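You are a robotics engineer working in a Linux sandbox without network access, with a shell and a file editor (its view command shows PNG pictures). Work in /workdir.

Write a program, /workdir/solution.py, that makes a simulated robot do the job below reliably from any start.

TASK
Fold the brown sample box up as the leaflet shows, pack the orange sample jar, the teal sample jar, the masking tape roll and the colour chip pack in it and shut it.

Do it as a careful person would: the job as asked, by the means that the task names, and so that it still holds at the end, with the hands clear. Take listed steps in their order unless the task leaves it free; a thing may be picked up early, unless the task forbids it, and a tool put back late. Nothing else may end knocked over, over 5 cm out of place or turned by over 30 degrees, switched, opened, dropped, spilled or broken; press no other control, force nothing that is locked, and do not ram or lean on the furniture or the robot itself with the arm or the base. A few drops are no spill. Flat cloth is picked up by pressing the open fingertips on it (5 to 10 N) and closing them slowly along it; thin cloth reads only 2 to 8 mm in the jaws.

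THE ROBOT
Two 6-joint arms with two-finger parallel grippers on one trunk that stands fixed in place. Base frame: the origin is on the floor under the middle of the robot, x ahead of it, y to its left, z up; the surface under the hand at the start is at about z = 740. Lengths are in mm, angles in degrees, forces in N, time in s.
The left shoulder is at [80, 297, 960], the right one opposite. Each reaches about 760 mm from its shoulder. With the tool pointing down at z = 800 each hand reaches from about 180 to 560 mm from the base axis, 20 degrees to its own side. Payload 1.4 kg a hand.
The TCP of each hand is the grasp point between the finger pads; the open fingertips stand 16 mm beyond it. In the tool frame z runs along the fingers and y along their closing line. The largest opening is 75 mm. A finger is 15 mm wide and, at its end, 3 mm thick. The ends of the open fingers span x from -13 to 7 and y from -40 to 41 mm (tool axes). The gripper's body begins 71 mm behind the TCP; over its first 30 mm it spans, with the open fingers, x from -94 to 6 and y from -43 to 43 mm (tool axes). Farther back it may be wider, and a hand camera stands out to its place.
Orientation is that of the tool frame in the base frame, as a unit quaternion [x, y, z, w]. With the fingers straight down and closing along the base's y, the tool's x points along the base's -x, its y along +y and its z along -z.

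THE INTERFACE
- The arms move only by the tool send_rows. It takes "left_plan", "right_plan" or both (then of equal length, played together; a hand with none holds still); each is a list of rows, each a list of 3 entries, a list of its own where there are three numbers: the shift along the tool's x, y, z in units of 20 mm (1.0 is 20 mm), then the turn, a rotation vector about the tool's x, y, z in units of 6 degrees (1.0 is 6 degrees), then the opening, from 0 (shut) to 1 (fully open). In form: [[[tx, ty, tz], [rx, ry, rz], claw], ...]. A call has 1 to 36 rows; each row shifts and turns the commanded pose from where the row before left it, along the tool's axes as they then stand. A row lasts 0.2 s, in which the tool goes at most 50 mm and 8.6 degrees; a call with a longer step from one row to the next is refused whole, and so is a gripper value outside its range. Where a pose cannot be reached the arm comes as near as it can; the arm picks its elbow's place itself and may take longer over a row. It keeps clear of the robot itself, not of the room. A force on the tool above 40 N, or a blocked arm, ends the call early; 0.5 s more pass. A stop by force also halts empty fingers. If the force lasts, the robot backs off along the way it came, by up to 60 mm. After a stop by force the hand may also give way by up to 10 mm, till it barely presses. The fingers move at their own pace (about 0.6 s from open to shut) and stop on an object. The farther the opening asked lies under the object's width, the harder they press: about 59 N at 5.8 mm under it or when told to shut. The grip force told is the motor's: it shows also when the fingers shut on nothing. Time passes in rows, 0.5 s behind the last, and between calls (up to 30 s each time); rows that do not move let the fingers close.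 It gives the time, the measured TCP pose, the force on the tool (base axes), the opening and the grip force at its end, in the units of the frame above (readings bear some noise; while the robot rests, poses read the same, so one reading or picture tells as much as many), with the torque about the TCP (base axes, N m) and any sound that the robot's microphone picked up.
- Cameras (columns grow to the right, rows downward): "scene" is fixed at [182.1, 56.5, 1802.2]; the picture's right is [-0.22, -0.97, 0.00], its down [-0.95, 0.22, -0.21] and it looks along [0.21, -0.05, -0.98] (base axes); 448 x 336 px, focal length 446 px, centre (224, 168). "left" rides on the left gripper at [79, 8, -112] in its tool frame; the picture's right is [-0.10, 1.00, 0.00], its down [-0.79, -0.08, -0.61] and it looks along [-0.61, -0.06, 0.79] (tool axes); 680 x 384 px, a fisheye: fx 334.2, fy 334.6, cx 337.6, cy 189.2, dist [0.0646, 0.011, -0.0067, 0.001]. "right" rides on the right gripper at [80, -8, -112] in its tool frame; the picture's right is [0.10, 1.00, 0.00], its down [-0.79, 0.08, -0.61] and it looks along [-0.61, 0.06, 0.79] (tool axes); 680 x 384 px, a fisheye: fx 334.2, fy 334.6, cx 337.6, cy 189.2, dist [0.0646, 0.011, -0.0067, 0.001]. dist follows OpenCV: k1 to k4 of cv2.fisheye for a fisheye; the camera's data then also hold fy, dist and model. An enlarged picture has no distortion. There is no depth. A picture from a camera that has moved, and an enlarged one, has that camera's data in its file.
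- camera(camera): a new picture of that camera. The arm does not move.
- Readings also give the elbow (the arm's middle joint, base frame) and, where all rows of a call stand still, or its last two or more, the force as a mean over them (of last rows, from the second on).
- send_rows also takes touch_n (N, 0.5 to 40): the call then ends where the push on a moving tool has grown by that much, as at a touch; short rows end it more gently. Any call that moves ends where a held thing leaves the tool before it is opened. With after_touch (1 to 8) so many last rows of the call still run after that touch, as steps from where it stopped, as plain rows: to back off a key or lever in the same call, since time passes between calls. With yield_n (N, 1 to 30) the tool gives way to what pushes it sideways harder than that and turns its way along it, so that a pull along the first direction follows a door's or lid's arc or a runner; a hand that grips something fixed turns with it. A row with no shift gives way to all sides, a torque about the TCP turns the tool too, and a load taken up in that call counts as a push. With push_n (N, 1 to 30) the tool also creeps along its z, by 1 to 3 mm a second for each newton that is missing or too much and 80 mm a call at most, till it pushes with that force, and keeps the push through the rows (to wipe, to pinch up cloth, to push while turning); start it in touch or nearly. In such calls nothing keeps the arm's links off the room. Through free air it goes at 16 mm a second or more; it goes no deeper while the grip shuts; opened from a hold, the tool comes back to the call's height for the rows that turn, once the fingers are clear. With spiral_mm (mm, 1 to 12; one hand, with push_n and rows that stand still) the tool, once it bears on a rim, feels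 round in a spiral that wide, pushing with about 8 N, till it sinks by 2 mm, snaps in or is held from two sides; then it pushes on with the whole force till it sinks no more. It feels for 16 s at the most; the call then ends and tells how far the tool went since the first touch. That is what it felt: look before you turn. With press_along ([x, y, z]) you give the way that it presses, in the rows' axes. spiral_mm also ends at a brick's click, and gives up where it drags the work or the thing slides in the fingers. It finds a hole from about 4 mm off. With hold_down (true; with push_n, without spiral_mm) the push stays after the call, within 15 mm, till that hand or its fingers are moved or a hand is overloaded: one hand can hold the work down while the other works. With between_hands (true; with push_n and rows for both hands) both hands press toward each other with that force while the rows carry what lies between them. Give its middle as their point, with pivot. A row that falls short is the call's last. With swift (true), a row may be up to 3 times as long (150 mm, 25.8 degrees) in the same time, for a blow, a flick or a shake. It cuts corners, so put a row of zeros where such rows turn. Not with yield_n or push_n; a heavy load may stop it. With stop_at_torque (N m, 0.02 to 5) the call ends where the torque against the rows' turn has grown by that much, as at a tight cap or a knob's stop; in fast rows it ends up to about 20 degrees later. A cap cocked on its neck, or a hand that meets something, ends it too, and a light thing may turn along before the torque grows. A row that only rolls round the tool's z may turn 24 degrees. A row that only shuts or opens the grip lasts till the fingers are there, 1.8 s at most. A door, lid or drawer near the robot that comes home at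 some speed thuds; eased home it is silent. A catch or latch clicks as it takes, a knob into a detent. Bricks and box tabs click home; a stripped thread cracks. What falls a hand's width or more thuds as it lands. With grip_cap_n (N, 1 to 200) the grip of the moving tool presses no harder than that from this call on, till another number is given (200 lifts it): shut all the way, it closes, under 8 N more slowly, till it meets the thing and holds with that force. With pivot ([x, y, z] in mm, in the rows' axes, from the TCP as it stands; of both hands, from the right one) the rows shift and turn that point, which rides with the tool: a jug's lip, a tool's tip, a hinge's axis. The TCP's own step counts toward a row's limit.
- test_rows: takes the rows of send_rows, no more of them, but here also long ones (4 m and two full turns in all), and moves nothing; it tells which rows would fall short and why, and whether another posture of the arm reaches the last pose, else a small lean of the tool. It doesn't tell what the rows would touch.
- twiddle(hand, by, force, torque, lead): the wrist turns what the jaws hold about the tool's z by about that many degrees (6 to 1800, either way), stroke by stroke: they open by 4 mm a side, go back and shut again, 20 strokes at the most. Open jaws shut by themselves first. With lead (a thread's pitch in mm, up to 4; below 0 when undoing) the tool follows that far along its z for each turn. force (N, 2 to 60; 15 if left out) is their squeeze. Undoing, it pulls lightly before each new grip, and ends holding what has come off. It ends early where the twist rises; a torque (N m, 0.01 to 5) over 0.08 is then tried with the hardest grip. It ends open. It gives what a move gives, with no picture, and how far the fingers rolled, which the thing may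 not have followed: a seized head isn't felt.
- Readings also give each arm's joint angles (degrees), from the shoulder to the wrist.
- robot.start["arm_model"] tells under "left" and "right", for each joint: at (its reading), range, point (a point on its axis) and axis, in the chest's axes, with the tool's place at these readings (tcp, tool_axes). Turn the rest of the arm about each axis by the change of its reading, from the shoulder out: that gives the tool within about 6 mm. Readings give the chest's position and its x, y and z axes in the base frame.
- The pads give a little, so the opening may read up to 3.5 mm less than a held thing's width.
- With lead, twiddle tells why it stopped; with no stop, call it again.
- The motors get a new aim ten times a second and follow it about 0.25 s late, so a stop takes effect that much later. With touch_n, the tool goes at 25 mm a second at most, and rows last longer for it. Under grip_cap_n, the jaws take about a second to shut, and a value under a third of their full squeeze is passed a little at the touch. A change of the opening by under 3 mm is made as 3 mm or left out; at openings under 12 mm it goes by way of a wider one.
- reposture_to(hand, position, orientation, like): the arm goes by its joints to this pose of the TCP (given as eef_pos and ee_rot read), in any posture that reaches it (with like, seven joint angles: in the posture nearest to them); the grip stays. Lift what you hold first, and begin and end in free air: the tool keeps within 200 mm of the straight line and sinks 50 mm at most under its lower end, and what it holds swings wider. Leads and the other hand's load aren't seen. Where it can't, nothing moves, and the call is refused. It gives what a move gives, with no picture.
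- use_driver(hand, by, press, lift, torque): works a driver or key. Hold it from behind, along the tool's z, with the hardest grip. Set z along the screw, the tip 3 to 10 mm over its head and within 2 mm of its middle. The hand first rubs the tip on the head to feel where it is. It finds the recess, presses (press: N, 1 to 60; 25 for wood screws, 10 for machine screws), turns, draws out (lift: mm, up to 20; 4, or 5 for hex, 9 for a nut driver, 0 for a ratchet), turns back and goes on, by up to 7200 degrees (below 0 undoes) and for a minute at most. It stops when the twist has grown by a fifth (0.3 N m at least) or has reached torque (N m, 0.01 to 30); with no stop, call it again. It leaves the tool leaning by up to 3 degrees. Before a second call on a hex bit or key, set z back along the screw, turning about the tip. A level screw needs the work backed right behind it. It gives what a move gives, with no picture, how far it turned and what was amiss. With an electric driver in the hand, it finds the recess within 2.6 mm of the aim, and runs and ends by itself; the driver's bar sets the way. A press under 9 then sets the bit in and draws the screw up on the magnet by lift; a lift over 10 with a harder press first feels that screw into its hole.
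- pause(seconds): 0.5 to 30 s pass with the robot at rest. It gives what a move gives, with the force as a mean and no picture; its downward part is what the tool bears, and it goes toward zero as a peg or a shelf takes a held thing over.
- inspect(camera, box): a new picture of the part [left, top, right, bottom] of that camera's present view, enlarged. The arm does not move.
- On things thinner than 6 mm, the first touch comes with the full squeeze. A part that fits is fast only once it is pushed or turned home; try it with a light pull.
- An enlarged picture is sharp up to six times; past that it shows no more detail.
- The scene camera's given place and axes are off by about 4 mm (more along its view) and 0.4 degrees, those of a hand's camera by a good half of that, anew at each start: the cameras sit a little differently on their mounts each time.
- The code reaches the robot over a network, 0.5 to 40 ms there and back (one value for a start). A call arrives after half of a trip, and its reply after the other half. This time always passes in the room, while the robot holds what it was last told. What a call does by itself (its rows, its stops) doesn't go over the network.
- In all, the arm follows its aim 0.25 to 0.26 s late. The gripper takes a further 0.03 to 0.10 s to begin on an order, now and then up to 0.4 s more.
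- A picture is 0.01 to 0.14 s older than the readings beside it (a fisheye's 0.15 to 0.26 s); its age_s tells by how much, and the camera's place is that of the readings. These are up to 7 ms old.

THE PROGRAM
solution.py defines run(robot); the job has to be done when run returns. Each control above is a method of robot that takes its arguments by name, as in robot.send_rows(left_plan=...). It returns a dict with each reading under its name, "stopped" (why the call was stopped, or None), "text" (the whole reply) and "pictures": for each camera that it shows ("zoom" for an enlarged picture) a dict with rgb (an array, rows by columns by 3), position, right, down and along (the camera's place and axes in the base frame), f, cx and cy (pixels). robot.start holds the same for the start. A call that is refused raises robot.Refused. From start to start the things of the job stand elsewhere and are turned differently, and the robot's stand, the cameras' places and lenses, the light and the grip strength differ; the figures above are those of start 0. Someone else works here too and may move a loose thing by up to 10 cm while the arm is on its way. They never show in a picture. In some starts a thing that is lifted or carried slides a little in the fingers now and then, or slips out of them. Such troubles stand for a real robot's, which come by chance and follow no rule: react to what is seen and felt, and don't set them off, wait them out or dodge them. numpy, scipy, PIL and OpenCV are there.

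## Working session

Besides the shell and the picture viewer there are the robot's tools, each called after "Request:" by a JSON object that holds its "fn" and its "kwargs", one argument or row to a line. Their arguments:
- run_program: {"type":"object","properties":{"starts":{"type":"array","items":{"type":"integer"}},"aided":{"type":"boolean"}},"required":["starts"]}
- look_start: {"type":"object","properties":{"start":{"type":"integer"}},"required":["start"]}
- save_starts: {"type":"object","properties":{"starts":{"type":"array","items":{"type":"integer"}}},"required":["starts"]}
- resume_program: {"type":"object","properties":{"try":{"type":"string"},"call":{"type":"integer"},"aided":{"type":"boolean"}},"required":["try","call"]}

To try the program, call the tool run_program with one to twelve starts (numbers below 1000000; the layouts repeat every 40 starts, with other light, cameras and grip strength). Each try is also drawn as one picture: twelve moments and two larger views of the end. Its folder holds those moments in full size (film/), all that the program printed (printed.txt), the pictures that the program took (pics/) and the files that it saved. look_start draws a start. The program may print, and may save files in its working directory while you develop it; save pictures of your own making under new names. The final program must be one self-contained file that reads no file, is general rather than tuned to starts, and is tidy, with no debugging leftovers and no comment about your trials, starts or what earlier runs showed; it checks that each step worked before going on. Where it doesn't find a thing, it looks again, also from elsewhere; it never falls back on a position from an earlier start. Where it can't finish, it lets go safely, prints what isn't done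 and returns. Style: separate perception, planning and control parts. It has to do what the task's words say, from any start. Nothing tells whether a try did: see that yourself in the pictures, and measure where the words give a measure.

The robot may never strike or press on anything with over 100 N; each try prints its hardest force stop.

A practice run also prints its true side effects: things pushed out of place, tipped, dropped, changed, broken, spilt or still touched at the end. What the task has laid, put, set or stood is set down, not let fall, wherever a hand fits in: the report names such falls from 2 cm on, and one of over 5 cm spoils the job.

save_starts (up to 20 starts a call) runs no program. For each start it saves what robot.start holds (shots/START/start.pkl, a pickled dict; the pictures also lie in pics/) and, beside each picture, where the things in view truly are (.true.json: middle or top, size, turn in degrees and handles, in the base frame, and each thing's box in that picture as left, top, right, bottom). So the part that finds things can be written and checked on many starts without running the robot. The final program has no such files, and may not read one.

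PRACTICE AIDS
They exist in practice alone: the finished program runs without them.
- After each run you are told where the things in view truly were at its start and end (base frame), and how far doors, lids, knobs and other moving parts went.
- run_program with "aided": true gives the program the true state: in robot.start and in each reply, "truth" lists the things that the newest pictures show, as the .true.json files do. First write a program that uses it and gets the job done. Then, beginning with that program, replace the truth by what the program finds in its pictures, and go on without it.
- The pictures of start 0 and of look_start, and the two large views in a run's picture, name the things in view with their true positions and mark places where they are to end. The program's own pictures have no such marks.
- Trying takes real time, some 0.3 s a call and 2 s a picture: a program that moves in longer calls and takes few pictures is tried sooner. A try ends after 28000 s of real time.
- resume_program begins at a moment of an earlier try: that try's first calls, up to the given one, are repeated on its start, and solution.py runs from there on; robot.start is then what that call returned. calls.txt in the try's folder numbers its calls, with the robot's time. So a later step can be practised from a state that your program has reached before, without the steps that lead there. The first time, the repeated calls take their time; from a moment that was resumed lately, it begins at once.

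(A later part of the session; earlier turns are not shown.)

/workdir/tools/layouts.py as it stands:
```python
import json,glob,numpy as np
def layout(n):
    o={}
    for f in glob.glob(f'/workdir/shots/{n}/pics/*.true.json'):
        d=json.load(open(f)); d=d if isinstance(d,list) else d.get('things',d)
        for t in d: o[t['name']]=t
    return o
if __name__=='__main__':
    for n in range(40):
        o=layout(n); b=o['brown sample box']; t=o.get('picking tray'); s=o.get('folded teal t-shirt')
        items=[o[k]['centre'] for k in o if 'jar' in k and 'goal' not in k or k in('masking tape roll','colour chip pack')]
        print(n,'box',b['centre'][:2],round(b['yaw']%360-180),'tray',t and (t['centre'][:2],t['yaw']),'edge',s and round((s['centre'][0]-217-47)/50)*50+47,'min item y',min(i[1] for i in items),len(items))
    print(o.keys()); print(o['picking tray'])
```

```bash
cd /workdir && cat fin/f_job.py
```

```text
# ---------------------------------------------------------------- the job

ROUGH_TURNS = ((0, 0, 0), (55, 0, 20), (-55, 0, -20), (0, -25, 0), (0, 20, 0))
FINE_TURNS = ((0, 0, 35), (0, 0, -35), (90, 0, -30), (-90, 0, 30), (90, 15, 20), (-90, 15, -20), (20, -20, 0))
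FRONT_EAR_TRIES = ((80, 146), (80, 146), (80, 149), (80, 152), (75, None))
BACK_EAR_TRIES = ((84.5, 147), (84.5, 150), (84, 153), (84, 155), (81, None))


class Job:
    def __init__(self, robot):
        self.rig = Rig(robot)
        self.arms = self.rig.arms
        self.box = self.table = None
        self.things = things_to_pack()

    # ------------------------------------------------------------ moving and looking

    def other(self, hand):
        return self.arms['left' if hand == 'right' else 'right']

    def go(self, hand, T, jaws=OPEN):
        """Takes a hand through free air to a pose; false if it was stopped on the way."""
        arm = self.arms[hand]
        self.rig.anchor(hand)
        try:
            self.rig.perform(hand, route(arm, self.box, T, None if arm.load else jaws))
        except Stopped:
            self.withdraw(hand)
            return False
        self.rig.anchor(hand)
        return True

    def park(self, hand):
        if gap(self.arms[hand].goal.T, PARK[hand])[0] > 30:
            self.go(hand, PARK[hand])

    def withdraw(self, hand):
        """Stops pressing, lets go of the box and backs away."""
        arm = self.arms[hand]
        for aside in (0, 30, 30):
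            T = arm.at
            with contextlib.suppress(Stopped):
                return self.rig.perform(hand, Move(T, lead=0, jaws=None if arm.load else min(arm.width + 20, OPEN)),
                                        Move(eased(hand, pose(30 * Z + aside * SIDE[hand] * Y) @ T @ pose(-40 * Z)), stride=15))
        raise Failure(f'the {hand} hand is caught')

    def rating(self, plan):
        return plan.rating(self.arms[plan.hand].calibration.offset)

    def best(self, plans):
        return max(plans, key=self.rating)

    def act(self, planner, *arguments, shares=(0.55, 0.47, 0.4)):
        """Carries out the best of a planner's plans, after a last look from where it begins, and gives it if that worked.

        `shares` are those of the box's marks that have to show in that look, try by try.
        """
        for least in shares:
            plan = self.best(planner(self.box, *arguments))
            hand, arm = plan.hand, self.arms[plan.hand]
            if plan.room(arm.calibration.offset) < -2:
                raise Failure(f'the {hand} arm cannot reach the box where it lies')
            if plan.shortfall > 9:
                break
            if self.go(hand, plan.steps[0].T, plan.steps[0].jaws):
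                fit = Sight(self.rig.look(hand)).align(self.box)
                if len(fit.found) < 20:
                    return self.carry_out(plan)
                if fit.share() > least:
                    plan.shift(fit.box.B @ inv(self.box.B))
                    return self.carry_out(plan)
            if least == shares[-1] or not self.observe(hand):
                break
        return None

    def carry_out(self, plan):
        try:
            self.rig.perform(plan.hand, *plan.moves)
        except Stopped:
            self.withdraw(plan.hand)
            return None
        self.box = self.box.changed(**plan.outcome)
        return plan

    def work(self, forecast, planner, *arguments):
        """Acts, after moving the box if it lies badly for that."""
        self.make_room(lambda box: [planner(box, *arguments)], forecast)
        return self.act(planner, *arguments)

    def relocate(self, box):
        """Notes a new place of the box on the table, and so of the things that lie in it."""
        B = box_pose(*box.place)
        for thing in self.things:
            if thing.T is not None and thing.lies_in(self.box):
                thing.T = B @ inv(self.box.B) @ thing.T
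        self.box = self.box.changed(B)

    def observe(self, hand, *loose, **ranges):
        """Measures the box's place and its loose creases; after a picture that is unclear or surprises, also from elsewhere.

        Only while the other hand holds the box may it stay unseen; then this gives false.
        """
        arm, used, earlier, seen, angles = self.arms[hand], [], [], [], {}
        held = self.other(hand).goal.wrench.any()
        loose = list(dict.fromkeys([*ranges, *loose]))
        way = lambda T: unit(apply(T, arm.calibration.mount[:3, 3]) - self.box.at(0, 0))
        for attempt in range(5):
            if attempt == 2 and not earlier and not held:
                self.overlook()
            looks = plan_looks(arm, self.box, self.other(hand), loose)
            looks = [T for T in looks if all(way(T) @ way(U) < cos(25) for U in used)] or looks[attempt:]
            if not looks:
                break
            used.append(looks[0])
            self.go(hand, looks[0])
            sight = Sight(self.rig.look(hand))
            fit = sight.locate(self.box, loose, ranges, earlier, held)
            if fit.firm:
                steady = gap(fit.box.B, self.box.B)[1] < 5
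                self.relocate(fit.box)
                earlier.append((sight, fit.box.B))
                seen.append([fit.box.angles[name] for name in ranges])
                clear = {name: fit.box.angles[name] for name in loose if fit.spread(name) < 3 and fit.share(name) > 0.5}
                expected = (all(abs(fit.box.angles[name] - self.box.angles[name]) < 10 for name in ranges)
                            and all(name in clear for name in list(ranges)[:1]))
                angles.update({name: clear[name] for name in clear if expected or len(earlier) > 1 or name not in ranges})
                if steady and (expected or all(name in angles for name in ranges)) or len(earlier) == 3:
                    break
        if not earlier and not held:
            raise Failure('the box could not be made out')
        agreed = {name: np.median(values) for name, values in zip(ranges, zip(*seen)) if len(values) > 1 and np.ptp(values) < 8}
        self.box = self.box.changed(swings=(), **{**agreed, **angles})
        return bool(earlier)

    def overview(self):
        """The scene camera's picture with both hands out of the way."""
        for hand in SIDE:
            self.park(hand)
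        return self.rig.look('scene')

    def overlook(self):
        """Finds the box anew with the scene camera."""
        sight = Sight(self.overview())
        self.relocate(sight.seek_place(sight.seek_place(self.box, 200, 50, 4), 15, 5, 1.5))

    def calibrate(self, hand, turns, doubt):
        """Looks at the flat blank with the wrist turned in several ways."""
        arm, views = self.arms[hand], []
        calibration = arm.calibration
        calibration.begin(self.box, doubt)
        for turn in turns:
            known = len(calibration.samples)
            for T in plan_looks(arm, self.box, self.other(hand), turns=[turn], heights=(100, 130) if known > 1 else (160,))[:1]:
                self.go(hand, T)
                views.append(self.rig.look(hand))
                if not known:
                    views[-1].balance(self.box)
                sight = Sight(views[-1])
                fit = sight.locate_flat(self.box, known < 2)
                if fit.share() < 0.6:
                    fit = sight.locate_flat(self.box, known >= 2)
                if fit.share() > 0.6:
                    if known > 2 and gap(fit.box.B, self.box.B)[0] > 20:
                        calibration.begin(fit.box, 20)
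                    self.box = calibration.add(views[-1], fit)
                    arm.goal = Step(arm.at)
        for view in views:
            view.T, view.cast = chain(hand, view.q + calibration.offset) @ calibration.mount, calibration.cast
        return views

    def make_room(self, now, soon=lambda box: []):
        """Moves the box, if need be, to where the arms can do all that one forecast lists, and much of another."""
        turnable = max(self.box.angles['near'], self.box.angles['far']) > 60
        for _ in range(3):
            B = choose_place(self.box, self.table, now(self.box), soon(self.box), self.arms, turnable)
            if B is None:
                return
            self.release('left')
            self.release('right', park=False)
            if self.act(plan_carry if turnable else plan_drag, B):
                self.relocate(Box(B))
            self.observe('right', 'near', 'far')

    def release(self, hand, park=True):
        arm = self.arms[hand]
        if arm.at[2, 3] < TABLE + 75 or arm.goal.wrench.any():
            self.withdraw(hand)
        if park:
            self.park(hand)

    def let_go(self):
        for hand in (*SIDE, *SIDE):
            with contextlib.suppress(Failure):
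                self.release(hand)

    # ------------------------------------------------------------ the steps

    def draw_out(self):
        """If much of the cloth lies on the blank, the right hand holds it up while the left one slides the blank from under it."""
        over = self.table.cloth[self.box.covers(self.table.cloth)]
        B = choose_place(self.box, self.table, forecast_walls(self.box), [], self.arms, False) if len(over) * GRID ** 2 > 4500 else None
        if B is None or self.rating(self.best(plan_drag(self.box, B, 'left'))) < 0:
            return
        self.calibrate('left', ROUGH_TURNS, 2)
        self.park('left')
        for spot in over[np.argsort(np.linalg.norm(over - over.mean(0), axis=1))[[0, len(over) // 8, len(over) // 4]]]:
            lift = self.best(plan_lift_cloth(self.box, np.r_[spot, TABLE + CARD]))
            if self.go('right', lift.steps[0].T, lift.steps[0].jaws) and self.carry_out(lift) and self.arms['right'].width > 1:
                try:
                    if self.act(plan_drag, B, 'left'):
                        self.relocate(Box(B))
                    self.park('left')
                finally:
                    self.rig.perform('right', *lift.later)
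                return self.observe('right')

    def survey(self):
        self.box = find_blank(self.rig.scene)
        self.park('left')
        views = self.calibrate('right', ROUGH_TURNS, 12)
        if len(self.arms['right'].calibration.samples) < 3:
            self.box = find_blank(self.overview())
            views += self.calibrate('right', ROUGH_TURNS, 12)
        scene = self.overview()
        scene.balance(self.box)
        self.rig.scene.cast = scene.cast
        self.table = Table(views + [self.rig.scene, scene])
        self.draw_out()
        self.make_room(forecast_walls, lambda box: [plan_crease(box, 'near')])
        self.calibrate('right', FINE_TURNS, 5)
        self.park('right')
        self.calibrate('left', ROUGH_TURNS + FINE_TURNS[:4], 2)
        self.park('left')
        if min(len(arm.calibration.samples) for arm in self.arms.values()) < 4:
            raise Failure('the blank could not be made out')
        self.observe('right')

    def stand(self, forecast, name, least, held):
        """Folds a panel that lies on the table until it rests at an angle."""
        pinches = itertools.cycle(PINCHES)
        for _ in range(10):
            angle = self.box.angles[name]
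            if angle >= least:
                return
            if angle < 12:
                self.work(forecast, plan_crease, name, next(pinches))
            elif angle < 45 or held < 135:
                self.work(forecast, plan_stand, name, held)
            elif self.work(forecast, plan_overfold, name, held):
                held, least = held + 6, least - 1.5
            self.observe('right', *branch(name), **{name: (-4, 112)})
        if self.box.angles[name] < least - 4:
            raise Failure(f'the {name} panel would not stay up')

    def fold_sides(self):
        for side in ('far', 'near'):
            self.stand(forecast_walls, side, 86, 148)

    def fold_ear(self, ear):
        """A back ear has to rest well in: if it juts out over the back wall's crease, it blocks that wall."""
        for least, held in BACK_EAR_TRIES if 'back' in ear else FRONT_EAR_TRIES:
            self.observe('right', *branch(PANELS[ear][0]), **{ear: (-44, 120)})
            if self.box.angles[ear] >= least:
                return
            if held:
                self.work(forecast_ears, plan_ear, ear, held)
        raise Failure(f'the {ear} would not stay in')

    def fold_ears(self):
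        self.stand(forecast_ears, 'inner', 12, 43)
        for ear in EARS:
            self.fold_ear(ear)

    def pinned(self, planner, *arguments):
        """The left hand acts while the right one holds the box down."""
        self.park('right')
        self.observe('left')
        self.park('left')
        return self.act(plan_pin) and self.act(planner, *arguments)

    def press_home(self, held):
        """The right hand presses the doubled wall down. If the left one holds it, that lets it slide into the slots."""
        self.release('right', park=False)
        lock = self.act(plan_lock, shares=(0.5,))
        if not lock:
            return
        with contextlib.suppress(Stopped):
            for index in range(1, 4):
                if held:
                    self.rig.perform('left', held.later[index])
                self.rig.perform('right', lock.later[index])
                if held:
                    self.rig.perform('left', held.later[0])
                if self.rig.clicks >= 2:
                    break
                self.rig.perform('right', lock.later[0])
            self.rig.perform('right', lock.later[-1])

    def fold_front(self):
        """Raises the front wall, rolls it over the ears and presses it till both of its tabs have clicked."""
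        for radius in (76, 68, 84, 72, 80, 64, 76):
            if self.box.angles['front'] < 38:
                self.make_room(lambda box: [plan_pin(box), plan_raise_front(box)], forecast_front)
                self.pinned(plan_raise_front, radius)
            elif self.box.angles['front'] < 80 or self.box.angles['inner'] < 150:
                self.make_room(forecast_front)
                held = self.pinned(plan_roll_over)
                if held:
                    self.press_home(held)
            else:
                self.make_room(lambda box: [plan_lock(box)])
                self.press_home(None)
            self.release('right', park=False)
            self.release('left')
            if self.rig.clicks >= 2:
                self.box = self.box.changed(**DOUBLED)
                return self.observe('right')
            self.observe('right', *EARS[:2], front=(0, 68), inner=(0, 136))
        raise Failure('the front wall did not lock')

    def fold_wings(self):
        for wing in ('far wing', 'near wing'):
            self.stand(forecast_wings, wing, 86.5, 149)

    def fold_flap(self):
        self.stand(forecast_wings, 'flap', 48, 100)

    def raise_lid(self):
        """Creases the back wall up to the ears; till the lid is shut, it springs half way back."""
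        for _ in range(4):
            self.make_room(forecast_lid)
            self.park('right')
            self.observe('left')
            if self.act(plan_hold) and self.arms['left'].width > 4:
                self.observe('right', 'lid', 'flap', 'back')
                if self.box.angles['back'] < 20:
                    self.act(plan_lift_lid)
                    self.observe('right', 'flap', back=(0, 70), lid=(-5, 40))
                if self.box.angles['back'] > max(15, self.box.angles['lid'] - 3):
                    self.act(plan_push_lid)
            self.release('left')
            self.observe('right', 'flap', back=(0, 80), lid=(-5, 40))
            if self.box.angles['back'] > 33:
                return
            if self.box.angles['back'] < 21:
                for ear in EARS[2:]:
                    self.fold_ear(ear)
        raise Failure('the back wall would not stay up')

    def notice(self, hand, things, middle, reach):
        """Takes a picture from where a hand is, notes where it shows things, and gives those."""
        view, seen = self.rig.look(hand), []
        for thing in things:
            merit, T = seek_thing(view, thing, self.box, middle, reach)
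            if merit > 0.55:
                thing.T = T
                seen.append(thing)
        return seen

    def find(self, thing):
        """Looks for a thing where it was last, on the tray, in the box, and where the scene camera suggests."""
        tray = np.r_[self.table.tray.mean(0), TABLE]
        places = [tray, self.box.at(0, 0)] if thing.T is None else [thing.T[:3, 3], tray, self.box.at(0, 0)]
        for yaw in (0, 70, -70):
            for place in places:
                poses = ((hand, look_pose(arm, self.box, place, (yaw, 0, 0), (150, 100, 200))) for hand, arm in self.arms.items())
                for hand, T in itertools.islice(((hand, T) for hand, T in poses if T is not None), 1):
                    self.park(self.other(hand).hand)
                    self.go(hand, T)
                    if thing in self.notice(hand, [each for each in self.things if each is thing or each.T is None], place, 160):
                        return
            places = [seek_thing(self.overview(), thing, self.box, (tray + self.box.at(0, 0)) / 2, 330)[1][:3, 3], *places[:3]]
        raise Failure(f'the {thing.name} was not found')

    def grips(self, thing):
        """The best plan to pick a thing up for each hand and pitch."""
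        others = [other for other in self.things if other is not thing]
        return {(hand, pitch): self.best(plan_pick(self.box, self.table, hand, thing, pitch, others))
                for hand in SIDE for pitch in PITCHES}

    def forecast_packing(self, box, things):
        for thing in things:
            ratings = {grip: self.rating(plan) for grip, plan in self.grips(thing).items()}
            yield [plan for (hand, pitch), rating in ratings.items() if rating >= min(3, max(ratings.values()))
                   for plan in plan_place(box, hand, thing, pitch, ())]

    def transfer(self, thing):
        """Picks a thing up, unless it is no longer where it was, and sets it down in the box; true if it is still in sight."""
        others, grips, seen = [other for other in self.things if other is not thing], self.grips(thing), thing.T
        placing = lambda hand, pitch: self.best(plan_place(self.box, hand, thing, pitch, others))
        hand, pitch = max(grips, key=lambda grip: min(self.rating(grips[grip]), self.rating(placing(*grip))))
        arm, plan = self.arms[hand], grips[hand, pitch]
        self.park(self.other(hand).hand)
        if not (self.go(hand, plan.steps[0].T, plan.steps[0].jaws) and self.notice(hand, [thing], seen[:3, 3], 50)):
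            return False
        plan.shift(thing.T @ inv(seen))
        if max(gap(seen, thing.T)) > 25 or plan.room(arm.calibration.offset) < -4:
            return True
        if not self.carry_out(plan):
            return False
        if not EMPTY < arm.width < thing.width + 1.5:
            self.withdraw(hand)
            return False
        arm.load = thing
        try:
            self.rig.perform(hand, *plan.later)
            for _ in range(3):
                placed = arm.load and self.act(plan_place, hand, thing, pitch, others)
                if placed:
                    self.relocate(placed.box)
        except (Dropped, Stopped):
            pass
        finally:
            if arm.load:
                self.go(hand, plan.steps[0].T)
                self.rig.perform(hand, *set_down(thing, plan.steps[1].T)[1:])
        thing.T = pose([*apply(arm.at, TIP * Z)[:2], TABLE + CARD])
        return bool(self.notice(hand, [thing], thing.T[:3, 3], 60))

    def pack(self):
        for thing in self.things:
            if thing.T is None:
                self.find(thing)
        for index, thing in enumerate(self.things):
            for _ in range(5):
                if thing.lies_in(self.box):
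                    break
                self.make_room(lambda box: self.forecast_packing(box, self.things[index:]))
                if not self.transfer(thing):
                    self.find(thing)
        self.park('left')
        self.observe('right')
        self.notice('right', self.things, self.box.at(0, 0), 80)
        for thing in self.things:
            if not thing.lies_in(self.box):
                raise Failure(f'the {thing.name} could not be put in the box')

    def watch_wedge(self):
        """Gives the left fingertips' place in the box's frame, as that hand's camera shows it."""
        fit = Sight(self.rig.look('left')).locate(self.box, ['lid', 'flap'], {'lid': (50, 86), 'flap': (40, 115)})
        if fit.share() < 0.4:
            raise Stopped('the tuck flap could not be made out')
        self.box = fit.box
        return apply(inv(fit.box.B) @ self.arms['left'].at, TIP * Z)

    def tuck_flap(self):
        """With the lid held ajar, the left hand bends the tuck flap in and comes down on top of the front wall."""
        frame, aim, force = self.box, np.array([125, 66.0]), 0
        self.rig.perform('left', Move(wedge(frame, 143, 70)))
        for _ in range(10):
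            self.rig.perform('left', Move(wedge(frame, *aim, force), stride=6))
            _, v, z = self.watch_wedge()
            if v < 78.5:
                return self.rig.perform('left', Move(wedge(frame, aim[0], aim[1] + 55 - z, force + 1, 4), lead=0))
            ahead = np.clip(v - 88, min(v - 76, 12), 22) * (z > 60 or v > 112)
            aim += [-ahead, 64 - z]
            force = np.interp(v - ahead, (76, 105), (4, 0))
        raise Stopped('the tuck flap would not go in')

    def dip_flap(self, dips):
        """Presses the lid till the tuck flap has slid down the left fingers into the box."""
        for dip in dips:
            self.rig.perform('right', dip)
            if self.arms['right'].lag < 3:
                return
        raise Stopped('the tuck flap would not slide down')

    def close_lid(self, left, right):
        """The left hand is the box's backstop and the flap's guide while the right one folds the lid down."""
        arm, (steady, *dips, press, leave, reopen) = self.arms['left'], right.later
        if self.arms['right'].lag > 7:
            return self.rig.perform('right', reopen)
        self.rig.perform('right', steady)
        self.box, v = left.box.changed(back=90, lid=90 - AJAR), left.box.B[:3, 1]
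        stop = arm.goal
        self.rig.perform('left', Move(stop.T, lead=0), Move(pose(35 * v + 10 * Z) @ stop.T))
        try:
            self.tuck_flap()
            self.dip_flap(dips)
        except Stopped:
            self.rig.perform('left', Move(wedge(left.box, 143, 70), Step(pose(35 * v + 10 * Z) @ stop.T, stop.jaws), stop, stride=12))
            return self.rig.perform('right', reopen)
        T = arm.at
        self.rig.perform('left', Move(pose(8 * v + 8 * Z) @ T, pose(25 * v + 50 * Z) @ T, stride=6))
        self.rig.perform('right', press, leave)

    def spread_sides(self):
        """A side that leans in keeps the lid's wing from passing it."""
        for side in ('far', 'near'):
            self.act(plan_spread, side)
        self.observe('right', 'near', 'far')

    def shut(self):
        """Only the tuck flap's grip on the front wall keeps the lid down, so a lid that stays nearly shut needs just a push."""
        for attempt in range(5):
            if self.box.angles['flap'] < 30:
                raise Failure('the tuck flap was bent back')
            nearly = self.box.opening < 18
            if nearly:
                self.act(plan_press_lid)
            else:
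                self.make_room(forecast_closing)
                if attempt:
                    self.spread_sides()
                self.park('right')
                left = self.act(plan_backstop)
                right = left and self.act(plan_lower_lid)
                if right:
                    with contextlib.suppress(Stopped):
                        self.close_lid(left, right)
                    self.box = self.box.changed(**SHUT)
            self.box = self.box.changed(swings=LID_SWINGS)
            self.let_go()
            self.observe('right', back=(30, 94), lid=(0, 100), flap=(-6, 94))
            if self.box.opening < (8 if nearly else 2) and self.box.angles['flap'] > 30:
                return
        raise Failure('the lid would not stay shut')

    def steps(self):
        return [(self.survey, 'finding the blank'), (self.fold_sides, 'folding the sides up'),
                (self.fold_ears, 'folding the ears in'), (self.fold_front, 'locking the front wall'),
                (self.fold_wings, 'folding the wings'), (self.fold_flap, 'folding the tuck flap'),
                (self.raise_lid, 'raising the back wall'), (self.pack, 'packing the things'), (self.shut, 'shutting the lid')]

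    def attempt(self, step):
        """Does a step; if it fails, lets go and takes it up again from what the pictures then show."""
        for _ in range(2):
            with contextlib.suppress(Failure):
                return step()
            self.let_go()
            if self.table:
                self.observe('right', *(name for name in HINGES if name != 'top'))
        step()


def run(robot):
    job = Job(robot)
    steps = job.steps()
    for index, (step, _) in enumerate(steps):
        try:
            job.attempt(step)
        except Failure as failure:
            print(f'Stopped because {failure}. Not done: ' + ', '.join(name for _, name in steps[index:]) + '.')
            break
    job.let_go()
```

```bash
cd /workdir && sed -n 283,336p fin/e_planning.py; grep -n "^class \|^def " fin/c_vision.py; sed -n '/^class Table/,/^class Thing/p' fin/c_vision.py
```

```text
    return {name: rest_angle(held) - 2, **{ear: min(box.angles[ear], 135 - held) for ear in branch(name) if ear in EARS}}


def plan_stand(box, name, held):
    """Closes a pinch on a bent panel into a clamp, and holds it over toward an angle."""
    angle, moment = box.angles[name], 300
    for (cut, cost), last in itertools.product(sections(box, name), {held - 90, min(held - 90, 42), min(held - 90, 28)}):
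        roll = min(25, last)
        width, moves = pinch(cut, angle, roll, 16, 3, moment)
        depth = cut.edge(angle + 2.5)[1]
        steps = [Step(cut.stand(-2.5, roll, width + 2), width, -4 * Z, cut.spot(-2.5), cut.k * moment)]
        for w in (35, 22, 12, 3):
            turned = roll + bearing(w, depth) + np.degrees(np.arcsin(CARD / np.hypot(w, depth)))
            radius = cut.length - np.sqrt(w * w + depth * depth - CARD ** 2)
            steps.append(Step(cut.hand(cut.on_panel(turned, radius, CARD / 2), roll, w), 0, -3 * Z, cut.c, cut.k * moment))
        steps[-1].dwell = 3
        clamp = lambda r, out=0: cut.hand(cut.on_panel(90 + r, radius + out), r, 0)
        rest = max(rest_angle(90 + last) - 90, -8)
        moves += [Move(*steps, stride=30),
                  Move(*(Step(clamp(r), 0, -4 * Z, cut.c, cut.k * moment) for r in np.linspace(roll, last, 4)[1:]), wait=10),
                  Move(*(Step(clamp(r), 0, -2 * Z, cut.c) for r in np.linspace(last, rest, 5)[1:]), jaws=50),
                  Move(clamp(rest, 45))]
        short = held - 90 - last
        yield Plan('right', box, moves, branch(name) + lineage(name)[1:2], cost + 4 * (short > 0) + short / 10, sprung_back(box, name, 90 + last))


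def plan_overfold(box, name, held):
    """One fingertip pins the parent while the other pushes the standing panel over toward it."""
    press = 24
    for (cut, cost), roll in itertools.product(sections(box, name), (41, 36, 30)):
        a = min(58, cut.length + 8, 70 - cut.edge(box.angles[name])[0])
        pin, radius = cut.spot(a), a * sin(roll) / sin(135 - roll)

        def touch(angle):
            d = cut.on_panel(angle, radius, 1) - pin
            return bearing(-d @ cut.n, d[2]), np.linalg.norm(d)

        def rolled(w):
            """No farther than keeps the outer fingertip on the panel."""
            return min(roll, np.degrees(np.arccos((a * a + w * w - (cut.length - 7) ** 2) / (2 * a * w))))

        last = touch(135)[1] - 3
        moves = [
            Move(Step(cut.stand(a, 3, OPEN, cut.length + 8), OPEN)),
            Move(cut.stand(a, 3, OPEN, 3), stride=15, settle=1.5),
            Move(Step(cut.stand(a, 3, OPEN), None, -press * Z, pin), lead=0),
            Move(*(Step(cut.stand(a, r, OPEN), None, -press * Z + 7 * r / roll * cut.n, pin, cut.k * 4 * r)
                   for r in np.linspace(3, rolled(OPEN), 4)[1:]), turn=4, lead=0.7),
            Move(*(Step(cut.stand(a, rolled(w), w - 2), w, -press * Z + 9 * cut.n, pin, cut.k * 150)
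                   for w in np.linspace(OPEN, last, int((OPEN - last) / 3.5) + 1)[1:]))]
        for r, w in (touch(angle) for angle in np.linspace(135, held, 3)[1:]):
            moves.append(Move(Step(cut.stand(a, r, w), w - 3, -(press + 4) * Z + 9 * cut.n, cut.spot(radius + 5), dwell=2), turn=2))
        moves[-1].wait = 10
        moves.append(Move(*(Step(cut.stand(a, r, w), w, -press * Z, pin) for r, w in ((roll, last + 4), (30, 52), (25, 62), (18, OPEN))),
5:def ramp(x, low, high):
9:def blur(image, sigma):
13:def sample(image, pixels):
21:class View:
99:def outline_samples(spacing=5.0):
119:def first_hit(poses, eye, points):
135:class Marks:
184:def foreknowledge(loose, spread=LEVEL):
189:class Sight:
303:class Fit:
328:def top_map(view, image, z=TABLE):
334:def find_blank(view):
340:def match_blank(view):
355:def largest_patch(mask):
360:class Table:
398:def paint_map(paint, red, yellow, light):
406:def pattern_kernel(thing, paint, turn, step, foot):
422:def seek_thing(view, thing, box, middle, reach):
440:class Fingertip:
460:class Calibration:
class Table:
    """The free part of the table: bounded by its front edge, the right edge of the mat, the tray and the yellow cloth."""

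    def __init__(self, views):
        green = blue = False
        votes = 0
        for view in views:
            red, yellow, light = view.chroma()
            steep = np.hypot(MAP_X[:, None] - view.eye[0], MAP_Y - view.eye[1]) < 2.2 * (view.eye[2] - TABLE)
            green |= steep & (top_map(view, (red < -0.22) & (yellow > 0.08) & (yellow < 0.5) & (light > 3.3)) > 0.5)
            blue |= steep & (top_map(view, (red < -0.22) & (yellow < -0.25) & (light > 3.0), TABLE + 8) > 0.5)
            votes += steep * top_map(view, 2.0 * ((yellow > 0.68) & (red < 0.45) & (light > 3.0)) - 1, TABLE + 10)
        green, blue, cloth = (ndimage.binary_opening(mask, np.ones((3, 3))) for mask in (green, blue, votes > 0.5))
        self.cloth = np.argwhere(cloth) * GRID + [MAP_X[0], MAP_Y[0]]
        rows, columns = np.flatnonzero(green.sum(1) * GRID > 70), np.flatnonzero(green.sum(0) * GRID > 70)
        i, j = np.nonzero(largest_patch(ndimage.binary_closing(blue, np.ones((5, 5)))))
        if min(len(rows), len(columns)) * GRID < 200 or len(i) * GRID ** 2 < 12000:
            raise Failure('the mat or the tray was not found')
        self.edge, self.right = MAP_X[rows[0]] - 30, MAP_Y[columns[0]]
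        self.tray = cv2.boxPoints(cv2.minAreaRect(np.float32(np.c_[MAP_X[i], MAP_Y[j]]))).astype(float)

    def from_tray(self, points):
        normals, offsets = panel_planes(self.tray)
        return (points[..., :2] @ normals[:4, :2].T - offsets[:4]).max(-1)

    def trespass(self, points):
        """How far sets of points reach beyond the free part, at the back or toward the tray."""
        return np.maximum(points[..., 0] - self.edge - 380, 28 - self.from_tray(points)).max(-1)

    def clearance(self, points):
        """About how far the nearest of some points is from what lies to the left of the tray."""
        return np.maximum(self.tray[:, 1].max() + 12 - points[:, 1], points[:, 2] - TABLE - 68).min()


PAINTS = {'orange': (0.62, 0.9, 0.17, 0.4), 'teal': (-0.95, 0.0, 0.35, 0.14), 'cream': (0.1, 0.32, 0.08, 0.13),
          'yellow': (0.15, 1.3, 0.16, 0.45), 'pink': (0.42, -0.13, 0.16, 0.16)}


def paint_map(paint, red, yellow, light):
    """How much a map shows of a paint on a top face, which is brighter than the sides next to it, however vivid it is."""
    usual_red, usual_yellow, red_range, yellow_range = PAINTS[paint]
    like = ramp(np.hypot((red.clip(-1, 0.68) - usual_red) / red_range, (yellow.clip(-1, 1.15) - usual_yellow) / yellow_range), 2, 1)
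    brightest = ndimage.maximum_filter(blur(light * (like > 0.5), 1.5), 31)
    return like * ramp(light - brightest, -0.4, -0.15)


def pattern_kernel(thing, paint, turn, step, foot):
    """Weights with which one paint counts around the middle of a thing's top; its side, down to the foot, is left out."""
    x, y = np.mgrid[-24:25, -24:25] * step
    a, b, r, kernel = x * cos(turn) + y * sin(turn), y * cos(turn) - x * sin(turn), np.hypot(x, y), 0
    down = np.clip((x * foot[0] + y * foot[1]) / (foot @ foot + 1e-9), 0, 1)
    side = (np.hypot(x - down * foot[0], y - down * foot[1]) < thing.width / 2) & (r > thing.width / 2)
    for _, weight, shape in (part for part in thing.pattern if part[0] == paint):
        if len(shape) == 2:
            depth = np.where(side, -step, np.minimum(r - shape[0], shape[1] - r))
        else:
            depth = np.minimum(shape[1] / 2 - abs(a - shape[0]), shape[2] / 2 - abs(b))
        region = ramp(depth, -step / 2, step / 2)
        kernel = kernel + weight * region / region.sum()
    return kernel


def seek_thing(view, thing, box, middle, reach):
    """The best match of a thing's top within a reach of a point: its merit, up to 1, and the thing's pose."""
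    step, floor = 1.5, TABLE + CARD
    span = (np.arange(3 * int(reach / 2.25 + 16)) + 0.5) * step - reach - 36
    points = np.stack(np.broadcast_arrays(middle[0] + span[:, None], middle[1] + span, floor + thing.height), -1)
    pixels = view.project(points)
    unhidden = first_hit(box.poses(), view.eye, points[1::3, 1::3].reshape(-1, 3))[0] > 1
    free = sample(view.free, pixels) * unhidden.reshape(len(span) // 3, -1).repeat(3, 0).repeat(3, 1)
    chroma = [sample(image, pixels) for image in view.chroma()]
    maps = {part[0]: np.float32(paint_map(part[0], *chroma) * free + 0.25 * (1 - free)) for part in thing.pattern}
    found, foot = [], (view.eye - middle)[:2] * thing.height / (view.eye[2] - floor)
    for turn in (0,) if thing.round else range(0, 360, 4):
        merit = sum(cv2.filter2D(image, -1, pattern_kernel(thing, paint, turn, step, foot)) for paint, image in maps.items())
        index = np.unravel_index(merit.argmax(), merit.shape)
        found.append((merit[index], turn, pose([*points[index][:2], floor], rot(Z, turn))))
    return max(found, key=lambda entry: entry[:2])[::2]


class Fingertip:
    """One open fingertip as its hand's camera shows it: dark against the brightest ground seen so far."""

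    def __init__(self, side, mount):
        self.middle = np.array([2.8, 39.8 * side, 12.0])
        sight = unit(self.middle - mount[:3, 3])
        up = unit(Z - sight * sight[2])
        across, down = np.meshgrid(np.arange(-18, 18, 0.25), np.arange(15, -19, -0.25))
        self.points = apply(inv(mount), self.middle + across[..., None] * np.cross(up, sight) + down[..., None] * up)
        self.patch = 0

    def add(self, view):
        self.patch = np.maximum(self.patch, sample(blur(view.rgb[..., 0], 0.5), view.project(apply(view.T, self.points))))
        dark = largest_patch(self.patch < np.percentile(self.patch, [8, 60]).mean())
        self.ray = unit(self.points[dark & (np.cumsum(dark.sum(1)) < 800)[:, None]].mean(0))

    def miss(self, mount):
        return np.cross(mount[:3, :3] @ self.ray, self.middle - mount[:3, 3])


class Calibration:
    """Joint offsets and camera mount of one arm, from its pictures of the blank and of its own fingertips."""

    def __init__(self, hand, mount):
        self.hand, self.given, self.mount = hand, mount, mount
        self.numbers, self.samples, self.places, self.casts = np.zeros(12), [], [], []
        self.tips = [Fingertip(side, mount) for side in (1, -1)]

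    @property
    def offset(self):
        return self.numbers[:6]

    @property
    def cast(self):
        return np.median(self.casts or [(0, 0)], 0)

    def correct(self, picture, width):
        """The view of a picture from where the camera truly was."""
        view = View(picture, self.cast)
        view.q = joints(self.hand, view.T @ inv(self.given))
        T = chain(self.hand, view.q + self.offset)
        view.T = T @ self.mount
        view.hide_hand(T, width)
        return view

    def begin(self, box, doubt):
        """The pictures that follow show the blank at one place, known so far to within some mm."""
        self.places.append((np.array(box.place), doubt * np.array([1, 1, 0.2])))

    def add(self, view, fit):
        """Takes in a picture and gives the place of the blank."""
        B = fit.box.B
        _, points, directions = linkage(self.hand, view.q + self.offset)
        play = 0.2 * np.c_[np.cross(directions, B[:3, 3] - points) @ B[:3, :3] * np.pi / 180, directions @ B[:3, :3]]
        covariance = fit.covariance[:6, :6] + play.T @ play + np.diag([0.3] * 3 + [0.1] * 3) ** 2
        self.samples.append((view.q, inv(view.T) @ B, np.linalg.inv(np.linalg.cholesky(covariance)), len(self.places) - 1))
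        guess, doubt = (np.array(column) for column in zip(*self.places))
        view.balance(fit.box)
        self.casts.append(view.cast)
        for tip in self.tips:
            tip.add(view)

        def misses(x):
            places, mount = x[12:].reshape(-1, 3), self.given @ nudge(x[6:12])
            rows = [x[:12] / np.repeat([3, 2, 0.3], [6, 3, 3]), ((places - guess) / doubt).ravel()]
            rows += [tip.miss(mount) / 0.25 for tip in self.tips if len(self.samples) > 2]
            for q, seen, weight, index in self.samples:
                E = inv(box_pose(*places[index])) @ chain(self.hand, q + x[:6]) @ mount @ seen
                rows.append(weight @ np.r_[E[:3, 3], rotvec(E[:3, :3])])
            return np.concatenate(rows)

        x = least_squares(misses, np.r_[self.numbers, guess.ravel()], loss='soft_l1', f_scale=2, ftol=1e-4).x
        self.numbers, self.mount = x[:12], self.given @ nudge(x[6:12])
        return Box(box_pose(*x[-3:]))
```

```bash
cd /workdir && cat tools/f.py; cat dev/hook.py; ls runs | tail -30; ls runs/097*start140* | head -20
```

```text
import pickle,sys,glob,json,time
for _f in sorted(glob.glob('/workdir/fin/*.py')): exec(open(_f).read())
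np.set_printoptions(precision=1,suppress=True,linewidth=200)
_s=open('/workdir/tools/v.py').read(); exec(_s[_s.index('def load'):])
_s=open('/workdir/tools/layouts.py').read(); exec(_s[:_s.index('if __name__')])
_h=open('/workdir/dev/hook.py').read(); exec(_h[_h.index('def freeze'):_h.index('def checkpoint')])
def rdir(run,start): return glob.glob(f'/workdir/runs/{run}_*{start}')[0] if start is not None else glob.glob(f'/workdir/runs/{run}_*')[0]
def logs(run,start=None): return {r['n']:r for r in pickle.load(open(rdir(run,start)+'/log.pkl','rb'))}
def fits(run,start=None):
    out=[]; view=None
    def stream():
        h=open(rdir(run,start)+'/fits.pkl','rb')
        while True:
            try: yield from pickle.load(h)
            except EOFError: return
    for f in stream():
        view=thaw(f['view'],None,{}) or view
        if not hasattr(view,'cast'): view.cast=np.subtract(view.brown or BROWN,BROWN)
        out.append(dict(f,view=view,args=thaw(f['args'],None,{}),fit=thaw(f['fit'],None,{})))
    return out
def ckjob(run,start=None,i=-1):
    f=sorted(glob.glob(rdir(run,start)+'/ck_*.pkl'),key=lambda f:float(f.split('ck_')[1].split('_')[0]))[i]
    return thaw(pickle.load(open(f,'rb'))[0],None,{})
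def trace(run,start,a,b,name,hand='right',along=0):
    L=logs(run,start); box=[f for f in fits(run,start) if f['n']<=a][-1]['fit'].box; box=box.changed(box_pose(*box.place))
    cut=Section(box,name,along,1)
    for n in range(a+1,b+1):
        r=L[n]; x=r['arms'][hand]; o=''
        if x['force'] is None: continue
        for T in (x['at'],x['goal']):
            inner=np.sign(T[:3,1]@cut.n); t=apply(T,[0,inner*x['width']/2,16])-cut.spot(0)
            o+=' a%6.1f z%6.1f k%5.1f roll%6.1f yaw%5.1f |'%(t@cut.n,t[2],t@cut.k,bearing(-T[2,2],-T[:3,2]@cut.n),np.degrees(np.arcsin(T[:3,1]@cut.k)))
        F=np.array(x['force']); g=re.search(hand+r'_finger_force: ([\d.]+)',r['text'])[1]
        print(n,r['control'][:5],o,'w%5.1f g%5s'%(x['width'],g),'F n%4.0f k%4.0f z%4.0f'%(F@cut.n,F@cut.k,F[2]),'STOP'*('stopped in' in r['text']))


# ======================= DEV HOOK (not part of the final program)
import pickle, glob, os, time, traceback
np.set_printoptions(precision=1, suppress=True, linewidth=220)
import builtins
def print(*a):
    line = ' '.join(str(x) for x in a)
    open('dev.txt', 'a').write(line + '\n')
    if LOUD or line.startswith(('FAILED', 'Traceback', 'NO CHECK', 'Stopped')): builtins.print(line)
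LOUD = False
TRUTH = {}; CALLS = [0]; LOG = []; NOW = [0.0]; CUR = {}; FITS = []
_NAMES = {'right side': 'near', 'left side': 'far', 'front wall': 'front', 'wall top': 'top', 'inner wall': 'inner', 'back wall': 'back', 'lid': 'lid', 'tuck flap': 'flap'}
def myname(n): return _NAMES.get(n) or n.replace('right', 'near').replace('left', 'far').replace('lid wing', 'wing').replace('lid ', '')
def short(n): return ''.join(w[0] for w in n.split()) if ' ' in n else n
def true_angles(fresh=False):
    a = {myname(n): t['now'] for n, t in TRUTH.items() if 'now' in t and (not fresh or t['call'] == CALLS[0])}
    if 'inner' in a: a['TOP'] = a.pop('top', 0); a['inner'] += a['TOP']
    return a
def peek(label=''):
    job = CUR['job']; r = job.rig.call('camera', camera='scene')
    print(CALLS[0], 'peek', label, ' '.join('%s %.0f' % (short(n), a) for n, a in true_angles().items() if abs(a) > 2.5 and 'back ear' not in n), np.array(Box(true_box()).place).round())
def true_box():
    b = TRUTH['brown sample box']; return box_pose(*b['centre'][:2], b['yaw'] - 180)
_call = Rig.call
def call(self, control, **a):
    CALLS[0] += 1
    r = _call(self, control, **a)
    NOW[0] = r.get('t', NOW[0])
    for t in r.get('truth', []):
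        o = TRUTH.get(t['name'])
        if o and 'shirt' not in t['name'] and 'box' not in t['name'] and control == 'camera' and np.linalg.norm(np.subtract(o['centre'], t['centre'])) > 2.5: print('   **', CALLS[0], t['name'], o['centre'], t['centre'], t.get('tilt'))
    for t in r.get('truth', []): TRUTH[t['name'].replace('brown sample box ', '')] = dict(t, call=CALLS[0])
    if control in ('send_rows', 'reposture_to', 'pause'):
        for line in r['text'].split('\n'):
            if not line.startswith(('t:', 'left_', 'right_', 'chest', 'left joints', 'right joints', 'stops so far', 'force')) and line.strip():
                print('   !!', CALLS[0], line[:170].replace('; the commanded pose is now the measured one', ''))
    LOG.append(dict(n=CALLS[0], control=control, t=NOW[0], text=r['text'], arms={h: dict(at=x.at, goal=x.goal.T, wrench=x.goal.wrench, width=x.width, aim=x.aim, read=x.read, force=r.get(h + '_ft_force')) for h, x in self.arms.items()}))
    return r
Rig.call = call
def freeze(o):
    if isinstance(o, dict): return {k: freeze(v) for k, v in o.items()}
    if isinstance(o, list): return [freeze(v) for v in o]
    if type(o).__name__ in globals() and hasattr(o, '__dict__') and not isinstance(o, type):
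        return ('@', type(o).__name__, id(o), {k: freeze(v) for k, v in o.__dict__.items() if k != 'robot'})
    return o
def thaw(o, robot, seen):
    if isinstance(o, dict): return {k: thaw(v, robot, seen) for k, v in o.items()}
    if isinstance(o, list): return [thaw(v, robot, seen) for v in o]
    if isinstance(o, tuple) and len(o) == 4 and isinstance(o[0], str) and o[0] == '@':
        if o[2] not in seen:
            c = globals()[o[1]]; x = seen[o[2]] = c.__new__(c); x.__dict__.update(thaw(o[3], robot, seen))
            if o[1] == 'Rig': x.robot = robot
        return seen[o[2]]
    return o
def checkpoint(job, index):
    print('== CK', CALLS[0], 't %.0f' % NOW[0], 'next', job.steps()[index][0].__name__ if index < len(job.steps()) else 'end', 'real %.0f' % (time.time() - T0))
    pickle.dump((freeze(job), TRUTH, CALLS[0], index), open('ck_%.1f_%d.pkl' % (NOW[0], CALLS[0]), 'wb'))
_look = Rig.look
def look(self, hand):
    v = _look(self, hand); CUR['view'] = v; CUR['n'] = CALLS[0]
    return v
Rig.look = look
def remember(kind, args, fit=None):
    v = CUR['view']
    if KEEP:
        with open('fits.pkl', 'ab') as f: pickle.dump([dict(kind=kind, n=CUR['n'], view=freeze(v) if not FITS or FITS[-1] != CUR['n'] else None, args=freeze(list(args)), fit=freeze(fit), truth=(true_box(), true_angles()) if 'brown sample box' in TRUTH else None)], f)
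    FITS.append(CUR['n'])
def errs(box):
    if 'brown sample box' not in TRUTH: return np.array(box.place)
    return np.array(box.place) - Box(true_box()).place
_locate = Sight.locate
def locate(self, box, loose, ranges, earlier=(), held=False):
    fit = _locate(self, box, loose, ranges, earlier, held); tr = true_angles(); remember('locate', (box, list(loose), dict(ranges)), fit)
    print(CALLS[0], ' see' + '+' * len(earlier), '%.2f' % fit.share(), '' if fit.firm else 'WEAK', np.array(fit.box.place).round(), 'err', errs(fit.box).round(),
          ' '.join('%s %.0f/%.0f' % (short(n), fit.box.angles[n], tr.get(n, np.nan)) + '?' * int(fit.spread(n) > 3 or fit.share(n) < 0.5) for n in loose))
    return fit
Sight.locate = locate
_flat = Sight.locate_flat
def flat(self, box, wide):
    fit = _flat(self, box, wide); remember('flat', (box, wide), fit)
    E = inv(box.B) @ fit.box.B
    if fit.share() < 0.7 or VERBOSE: print(CALLS[0], ' flat' + 'W' * wide, '%.2f' % fit.share(), 'miss', E[:3, 3], rotvec(E[:3, :3]), 'sd', np.sqrt(np.diag(fit.covariance))[:6])
    return fit
Sight.locate_flat = flat
_align = Sight.align
def align(self, box):
    fit = _align(self, box)
    remember('align', (box,), fit); E = inv(box.B) @ fit.box.B
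    CUR['align'] = 'al %.2f/%d %s' % (fit.share(), len(fit.found), np.r_[E[:3, 3], rotvec(E[:3, :3])[2]])
    if fit.share() <= 0.55: print(CALLS[0], CUR['align'])
    return fit
Sight.align = align
_cal = Job.calibrate
def cal(self, hand, *a):
    r = _cal(self, hand, *a); c = self.arms[hand].calibration
    print(CALLS[0], 'cal', hand, len(c.samples), c.numbers, 'cast', (100 * c.cast).round(), 'err', errs(self.box)); return r
Job.calibrate = cal
_act = Job.act
def act(self, planner, *a, **k):
    n = CALLS[0]; r = _act(self, planner, *a, **k); p = CUR['plan']
    print('%d-%d' % (n, CALLS[0]), planner.__name__[5:], *[np.array(Box(x).place).round() if isinstance(x, np.ndarray) and x.shape == (4, 4) else x for x in a if not hasattr(x, '__dict__') and not isinstance(x, list)], 'room %.0f cost %.0f' % (p.room(self.arms[p.hand].calibration.offset), p.cost + 2 * p.shortfall), CUR.get('align'), '' if r else 'STOPPED')
    return r
Job.act = act
_notice = Job.notice
_seek = seek_thing
def seek_thing(view, thing, box, middle, reach):
    m, T = _seek(view, thing, box, middle, reach); t = TRUTH.get(thing.name)
    remember('thing', (thing, box, middle, reach), (m, T))
    print(CALLS[0], ' thing', thing.name[:6], '%.2f' % m, T[:2, 3].round(), t and T[:2, 3] - t['centre'][:2], t and t.get('tilt'), 'uv', apply(inv(box.B), T[:3, 3])[:2].round())
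    return m, T
_carry_out = Job.carry_out
def carry_out(self, plan):
    r = _carry_out(self, plan)
    if plan.things or plan.later and len(plan.later) == 2: print(CALLS[0], ' did', plan.hand, 'rating %.0f' % self.rating(plan), 'tilt %.0f' % np.degrees(np.arccos(-plan.poses[0][2, 2])), 'w', self.arms[plan.hand].width)
    return r
Job.carry_out = carry_out
Box.flap_tip = lambda self: apply(inv(self.B) @ self.poses()['flap'], [0, PANELS['flap'][3][0][1], 0])
_watch = Job.watch_wedge
def watch(self):
    r = _watch(self); t = Box(true_box(), {k: x for k, x in true_angles().items() if k in HINGES}) if 'brown sample box' in TRUTH else self.box
    print('     flap', self.box.flap_tip()[1:], 'true', t.flap_tip()[1:], 'L', r, 'back %.0f' % t.angles['back'])
    return r
Job.watch_wedge = watch
_dip = Job.dip_flap
def dip(self, dips):
    n = CALLS[0]
    try: _dip(self, dips)
    finally: print(CALLS[0], 'dips', (CALLS[0] - n) // 2, 'lag %.1f' % self.arms['right'].lag)
Job.dip_flap = dip
_fail = Failure.__init__
def fail(self, text):
    _fail(self, text)
    if type(self) is not Stopped: print(CALLS[0], 'RAISED', text)
Failure.__init__ = fail
_stand = Job.stand
def stand(self, forecast, name, *a):
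    n = CALLS[0]; _stand(self, forecast, name, *a)
    if CALLS[0] > n and 'index' in CUR: self.rig.call('pause', seconds=0.5); checkpoint(self, CUR['index'])
Job.stand = stand
_best = Job.best
def best(self, plans):
    CUR['plan'] = _best(self, plans); return CUR['plan']
Job.best = best
_table = Table.__init__
def table(self, views):
    pickle.dump(freeze(views), open('table.pkl', 'wb'))
    _table(self, views); t = TRUTH.get('picking tray')
    print('table edge', self.edge, 'right', self.right, 'tray', self.tray.mean(0), np.linalg.norm(self.tray[1:3] - self.tray[:2], axis=1), t and t['centre'])
Table.__init__ = table
KEEP = True; VERBOSE = PROFILE = False; STOP = None; T0 = time.time(); EXTRA = None
def run(robot):
    first = 0
    if robot.start['t'] > 1:
        files = [f for f in glob.glob('/workdir/runs/*/ck_%.1f_*.pkl' % robot.start['t'])]
        for f in sorted(files, key=os.path.getmtime)[::-1]:
            o, t, n, first = pickle.load(open(f, 'rb')); job = thaw(o, robot, {})
            if np.linalg.norm(job.arms['right'].read[:3, 3] - robot.start['right_eef_pos']) + np.linalg.norm(job.arms['left'].read[:3, 3] - robot.start['left_eef_pos']) < 3: break
        else: print('NO CHECKPOINT', robot.start['t'], files); return
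        TRUTH.update(t); CALLS[0] = n
        for a in job.arms.values(): a.__dict__.setdefault('gain', 1.0)
        job.box.__dict__.setdefault('swings', ())
        if hasattr(job, 'scene'):
            job.rig.scene = job.__dict__.pop('scene'); job.rig.scene.cast = np.subtract(job.rig.scene.brown, BROWN)
            for a in job.arms.values(): a.calibration.casts = [np.subtract(b, BROWN) for b in a.calibration.browns]; a.view.cast = a.calibration.cast; a.grip = 0
    else:
        job = Job(robot)
        for t in robot.start.get('truth', []): TRUTH[t['name'].replace('brown sample box ', '')] = dict(t, call=0)
    CUR['job'] = job
    if PROFILE:
        import cProfile; prof = cProfile.Profile(time.process_time); prof.enable()
    try:
        if EXTRA: return EXTRA(job)
        for index, (step, name) in list(enumerate(job.steps()))[first:]:
            if step.__name__ == STOP: break
            CUR['index'] = index
            job.attempt(step); job.rig.call('pause', seconds=0.5); checkpoint(job, index + 1)
    except Failure as e: print('FAILED in', step.__name__ if not EXTRA else 'extra', e)
    except Exception: print(traceback.format_exc()[-1200:])
    finally:
        try:
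            if not EXTRA and STOP is None: job.let_go()
        finally:
            if PROFILE: prof.disable(); prof.dump_stats('prof.out')
            print('cpu %.0f real %.0f' % (time.process_time(), time.time() - T0))
            pickle.dump(LOG, open('log.pkl', 'wb'))
092_start5
092_start50
092_start66
093_start21
094_start18
095_start62
095_start64
095_start65
095_start67
095_start68
095_start69
095_start71
095_start72
095_start74
095_start75
095_start76
095_start79
096_start65
097_start120
097_start121
097_start123
097_start124
097_start127
097_start128
097_start129
097_start130
097_start132
097_start137
097_start140
097_start157
calls.txt
ck_155.4_75.pkl
ck_263.7_132.pkl
ck_415.4_201.pkl
ck_416.5_202.pkl
ck_443.8_217.pkl
ck_703.4_342.pkl
ck_903.9_448.pkl
dev.txt
film
film.png
fits.pkl
log.pkl
pics
printed.txt
solution.py
table.pkl
```

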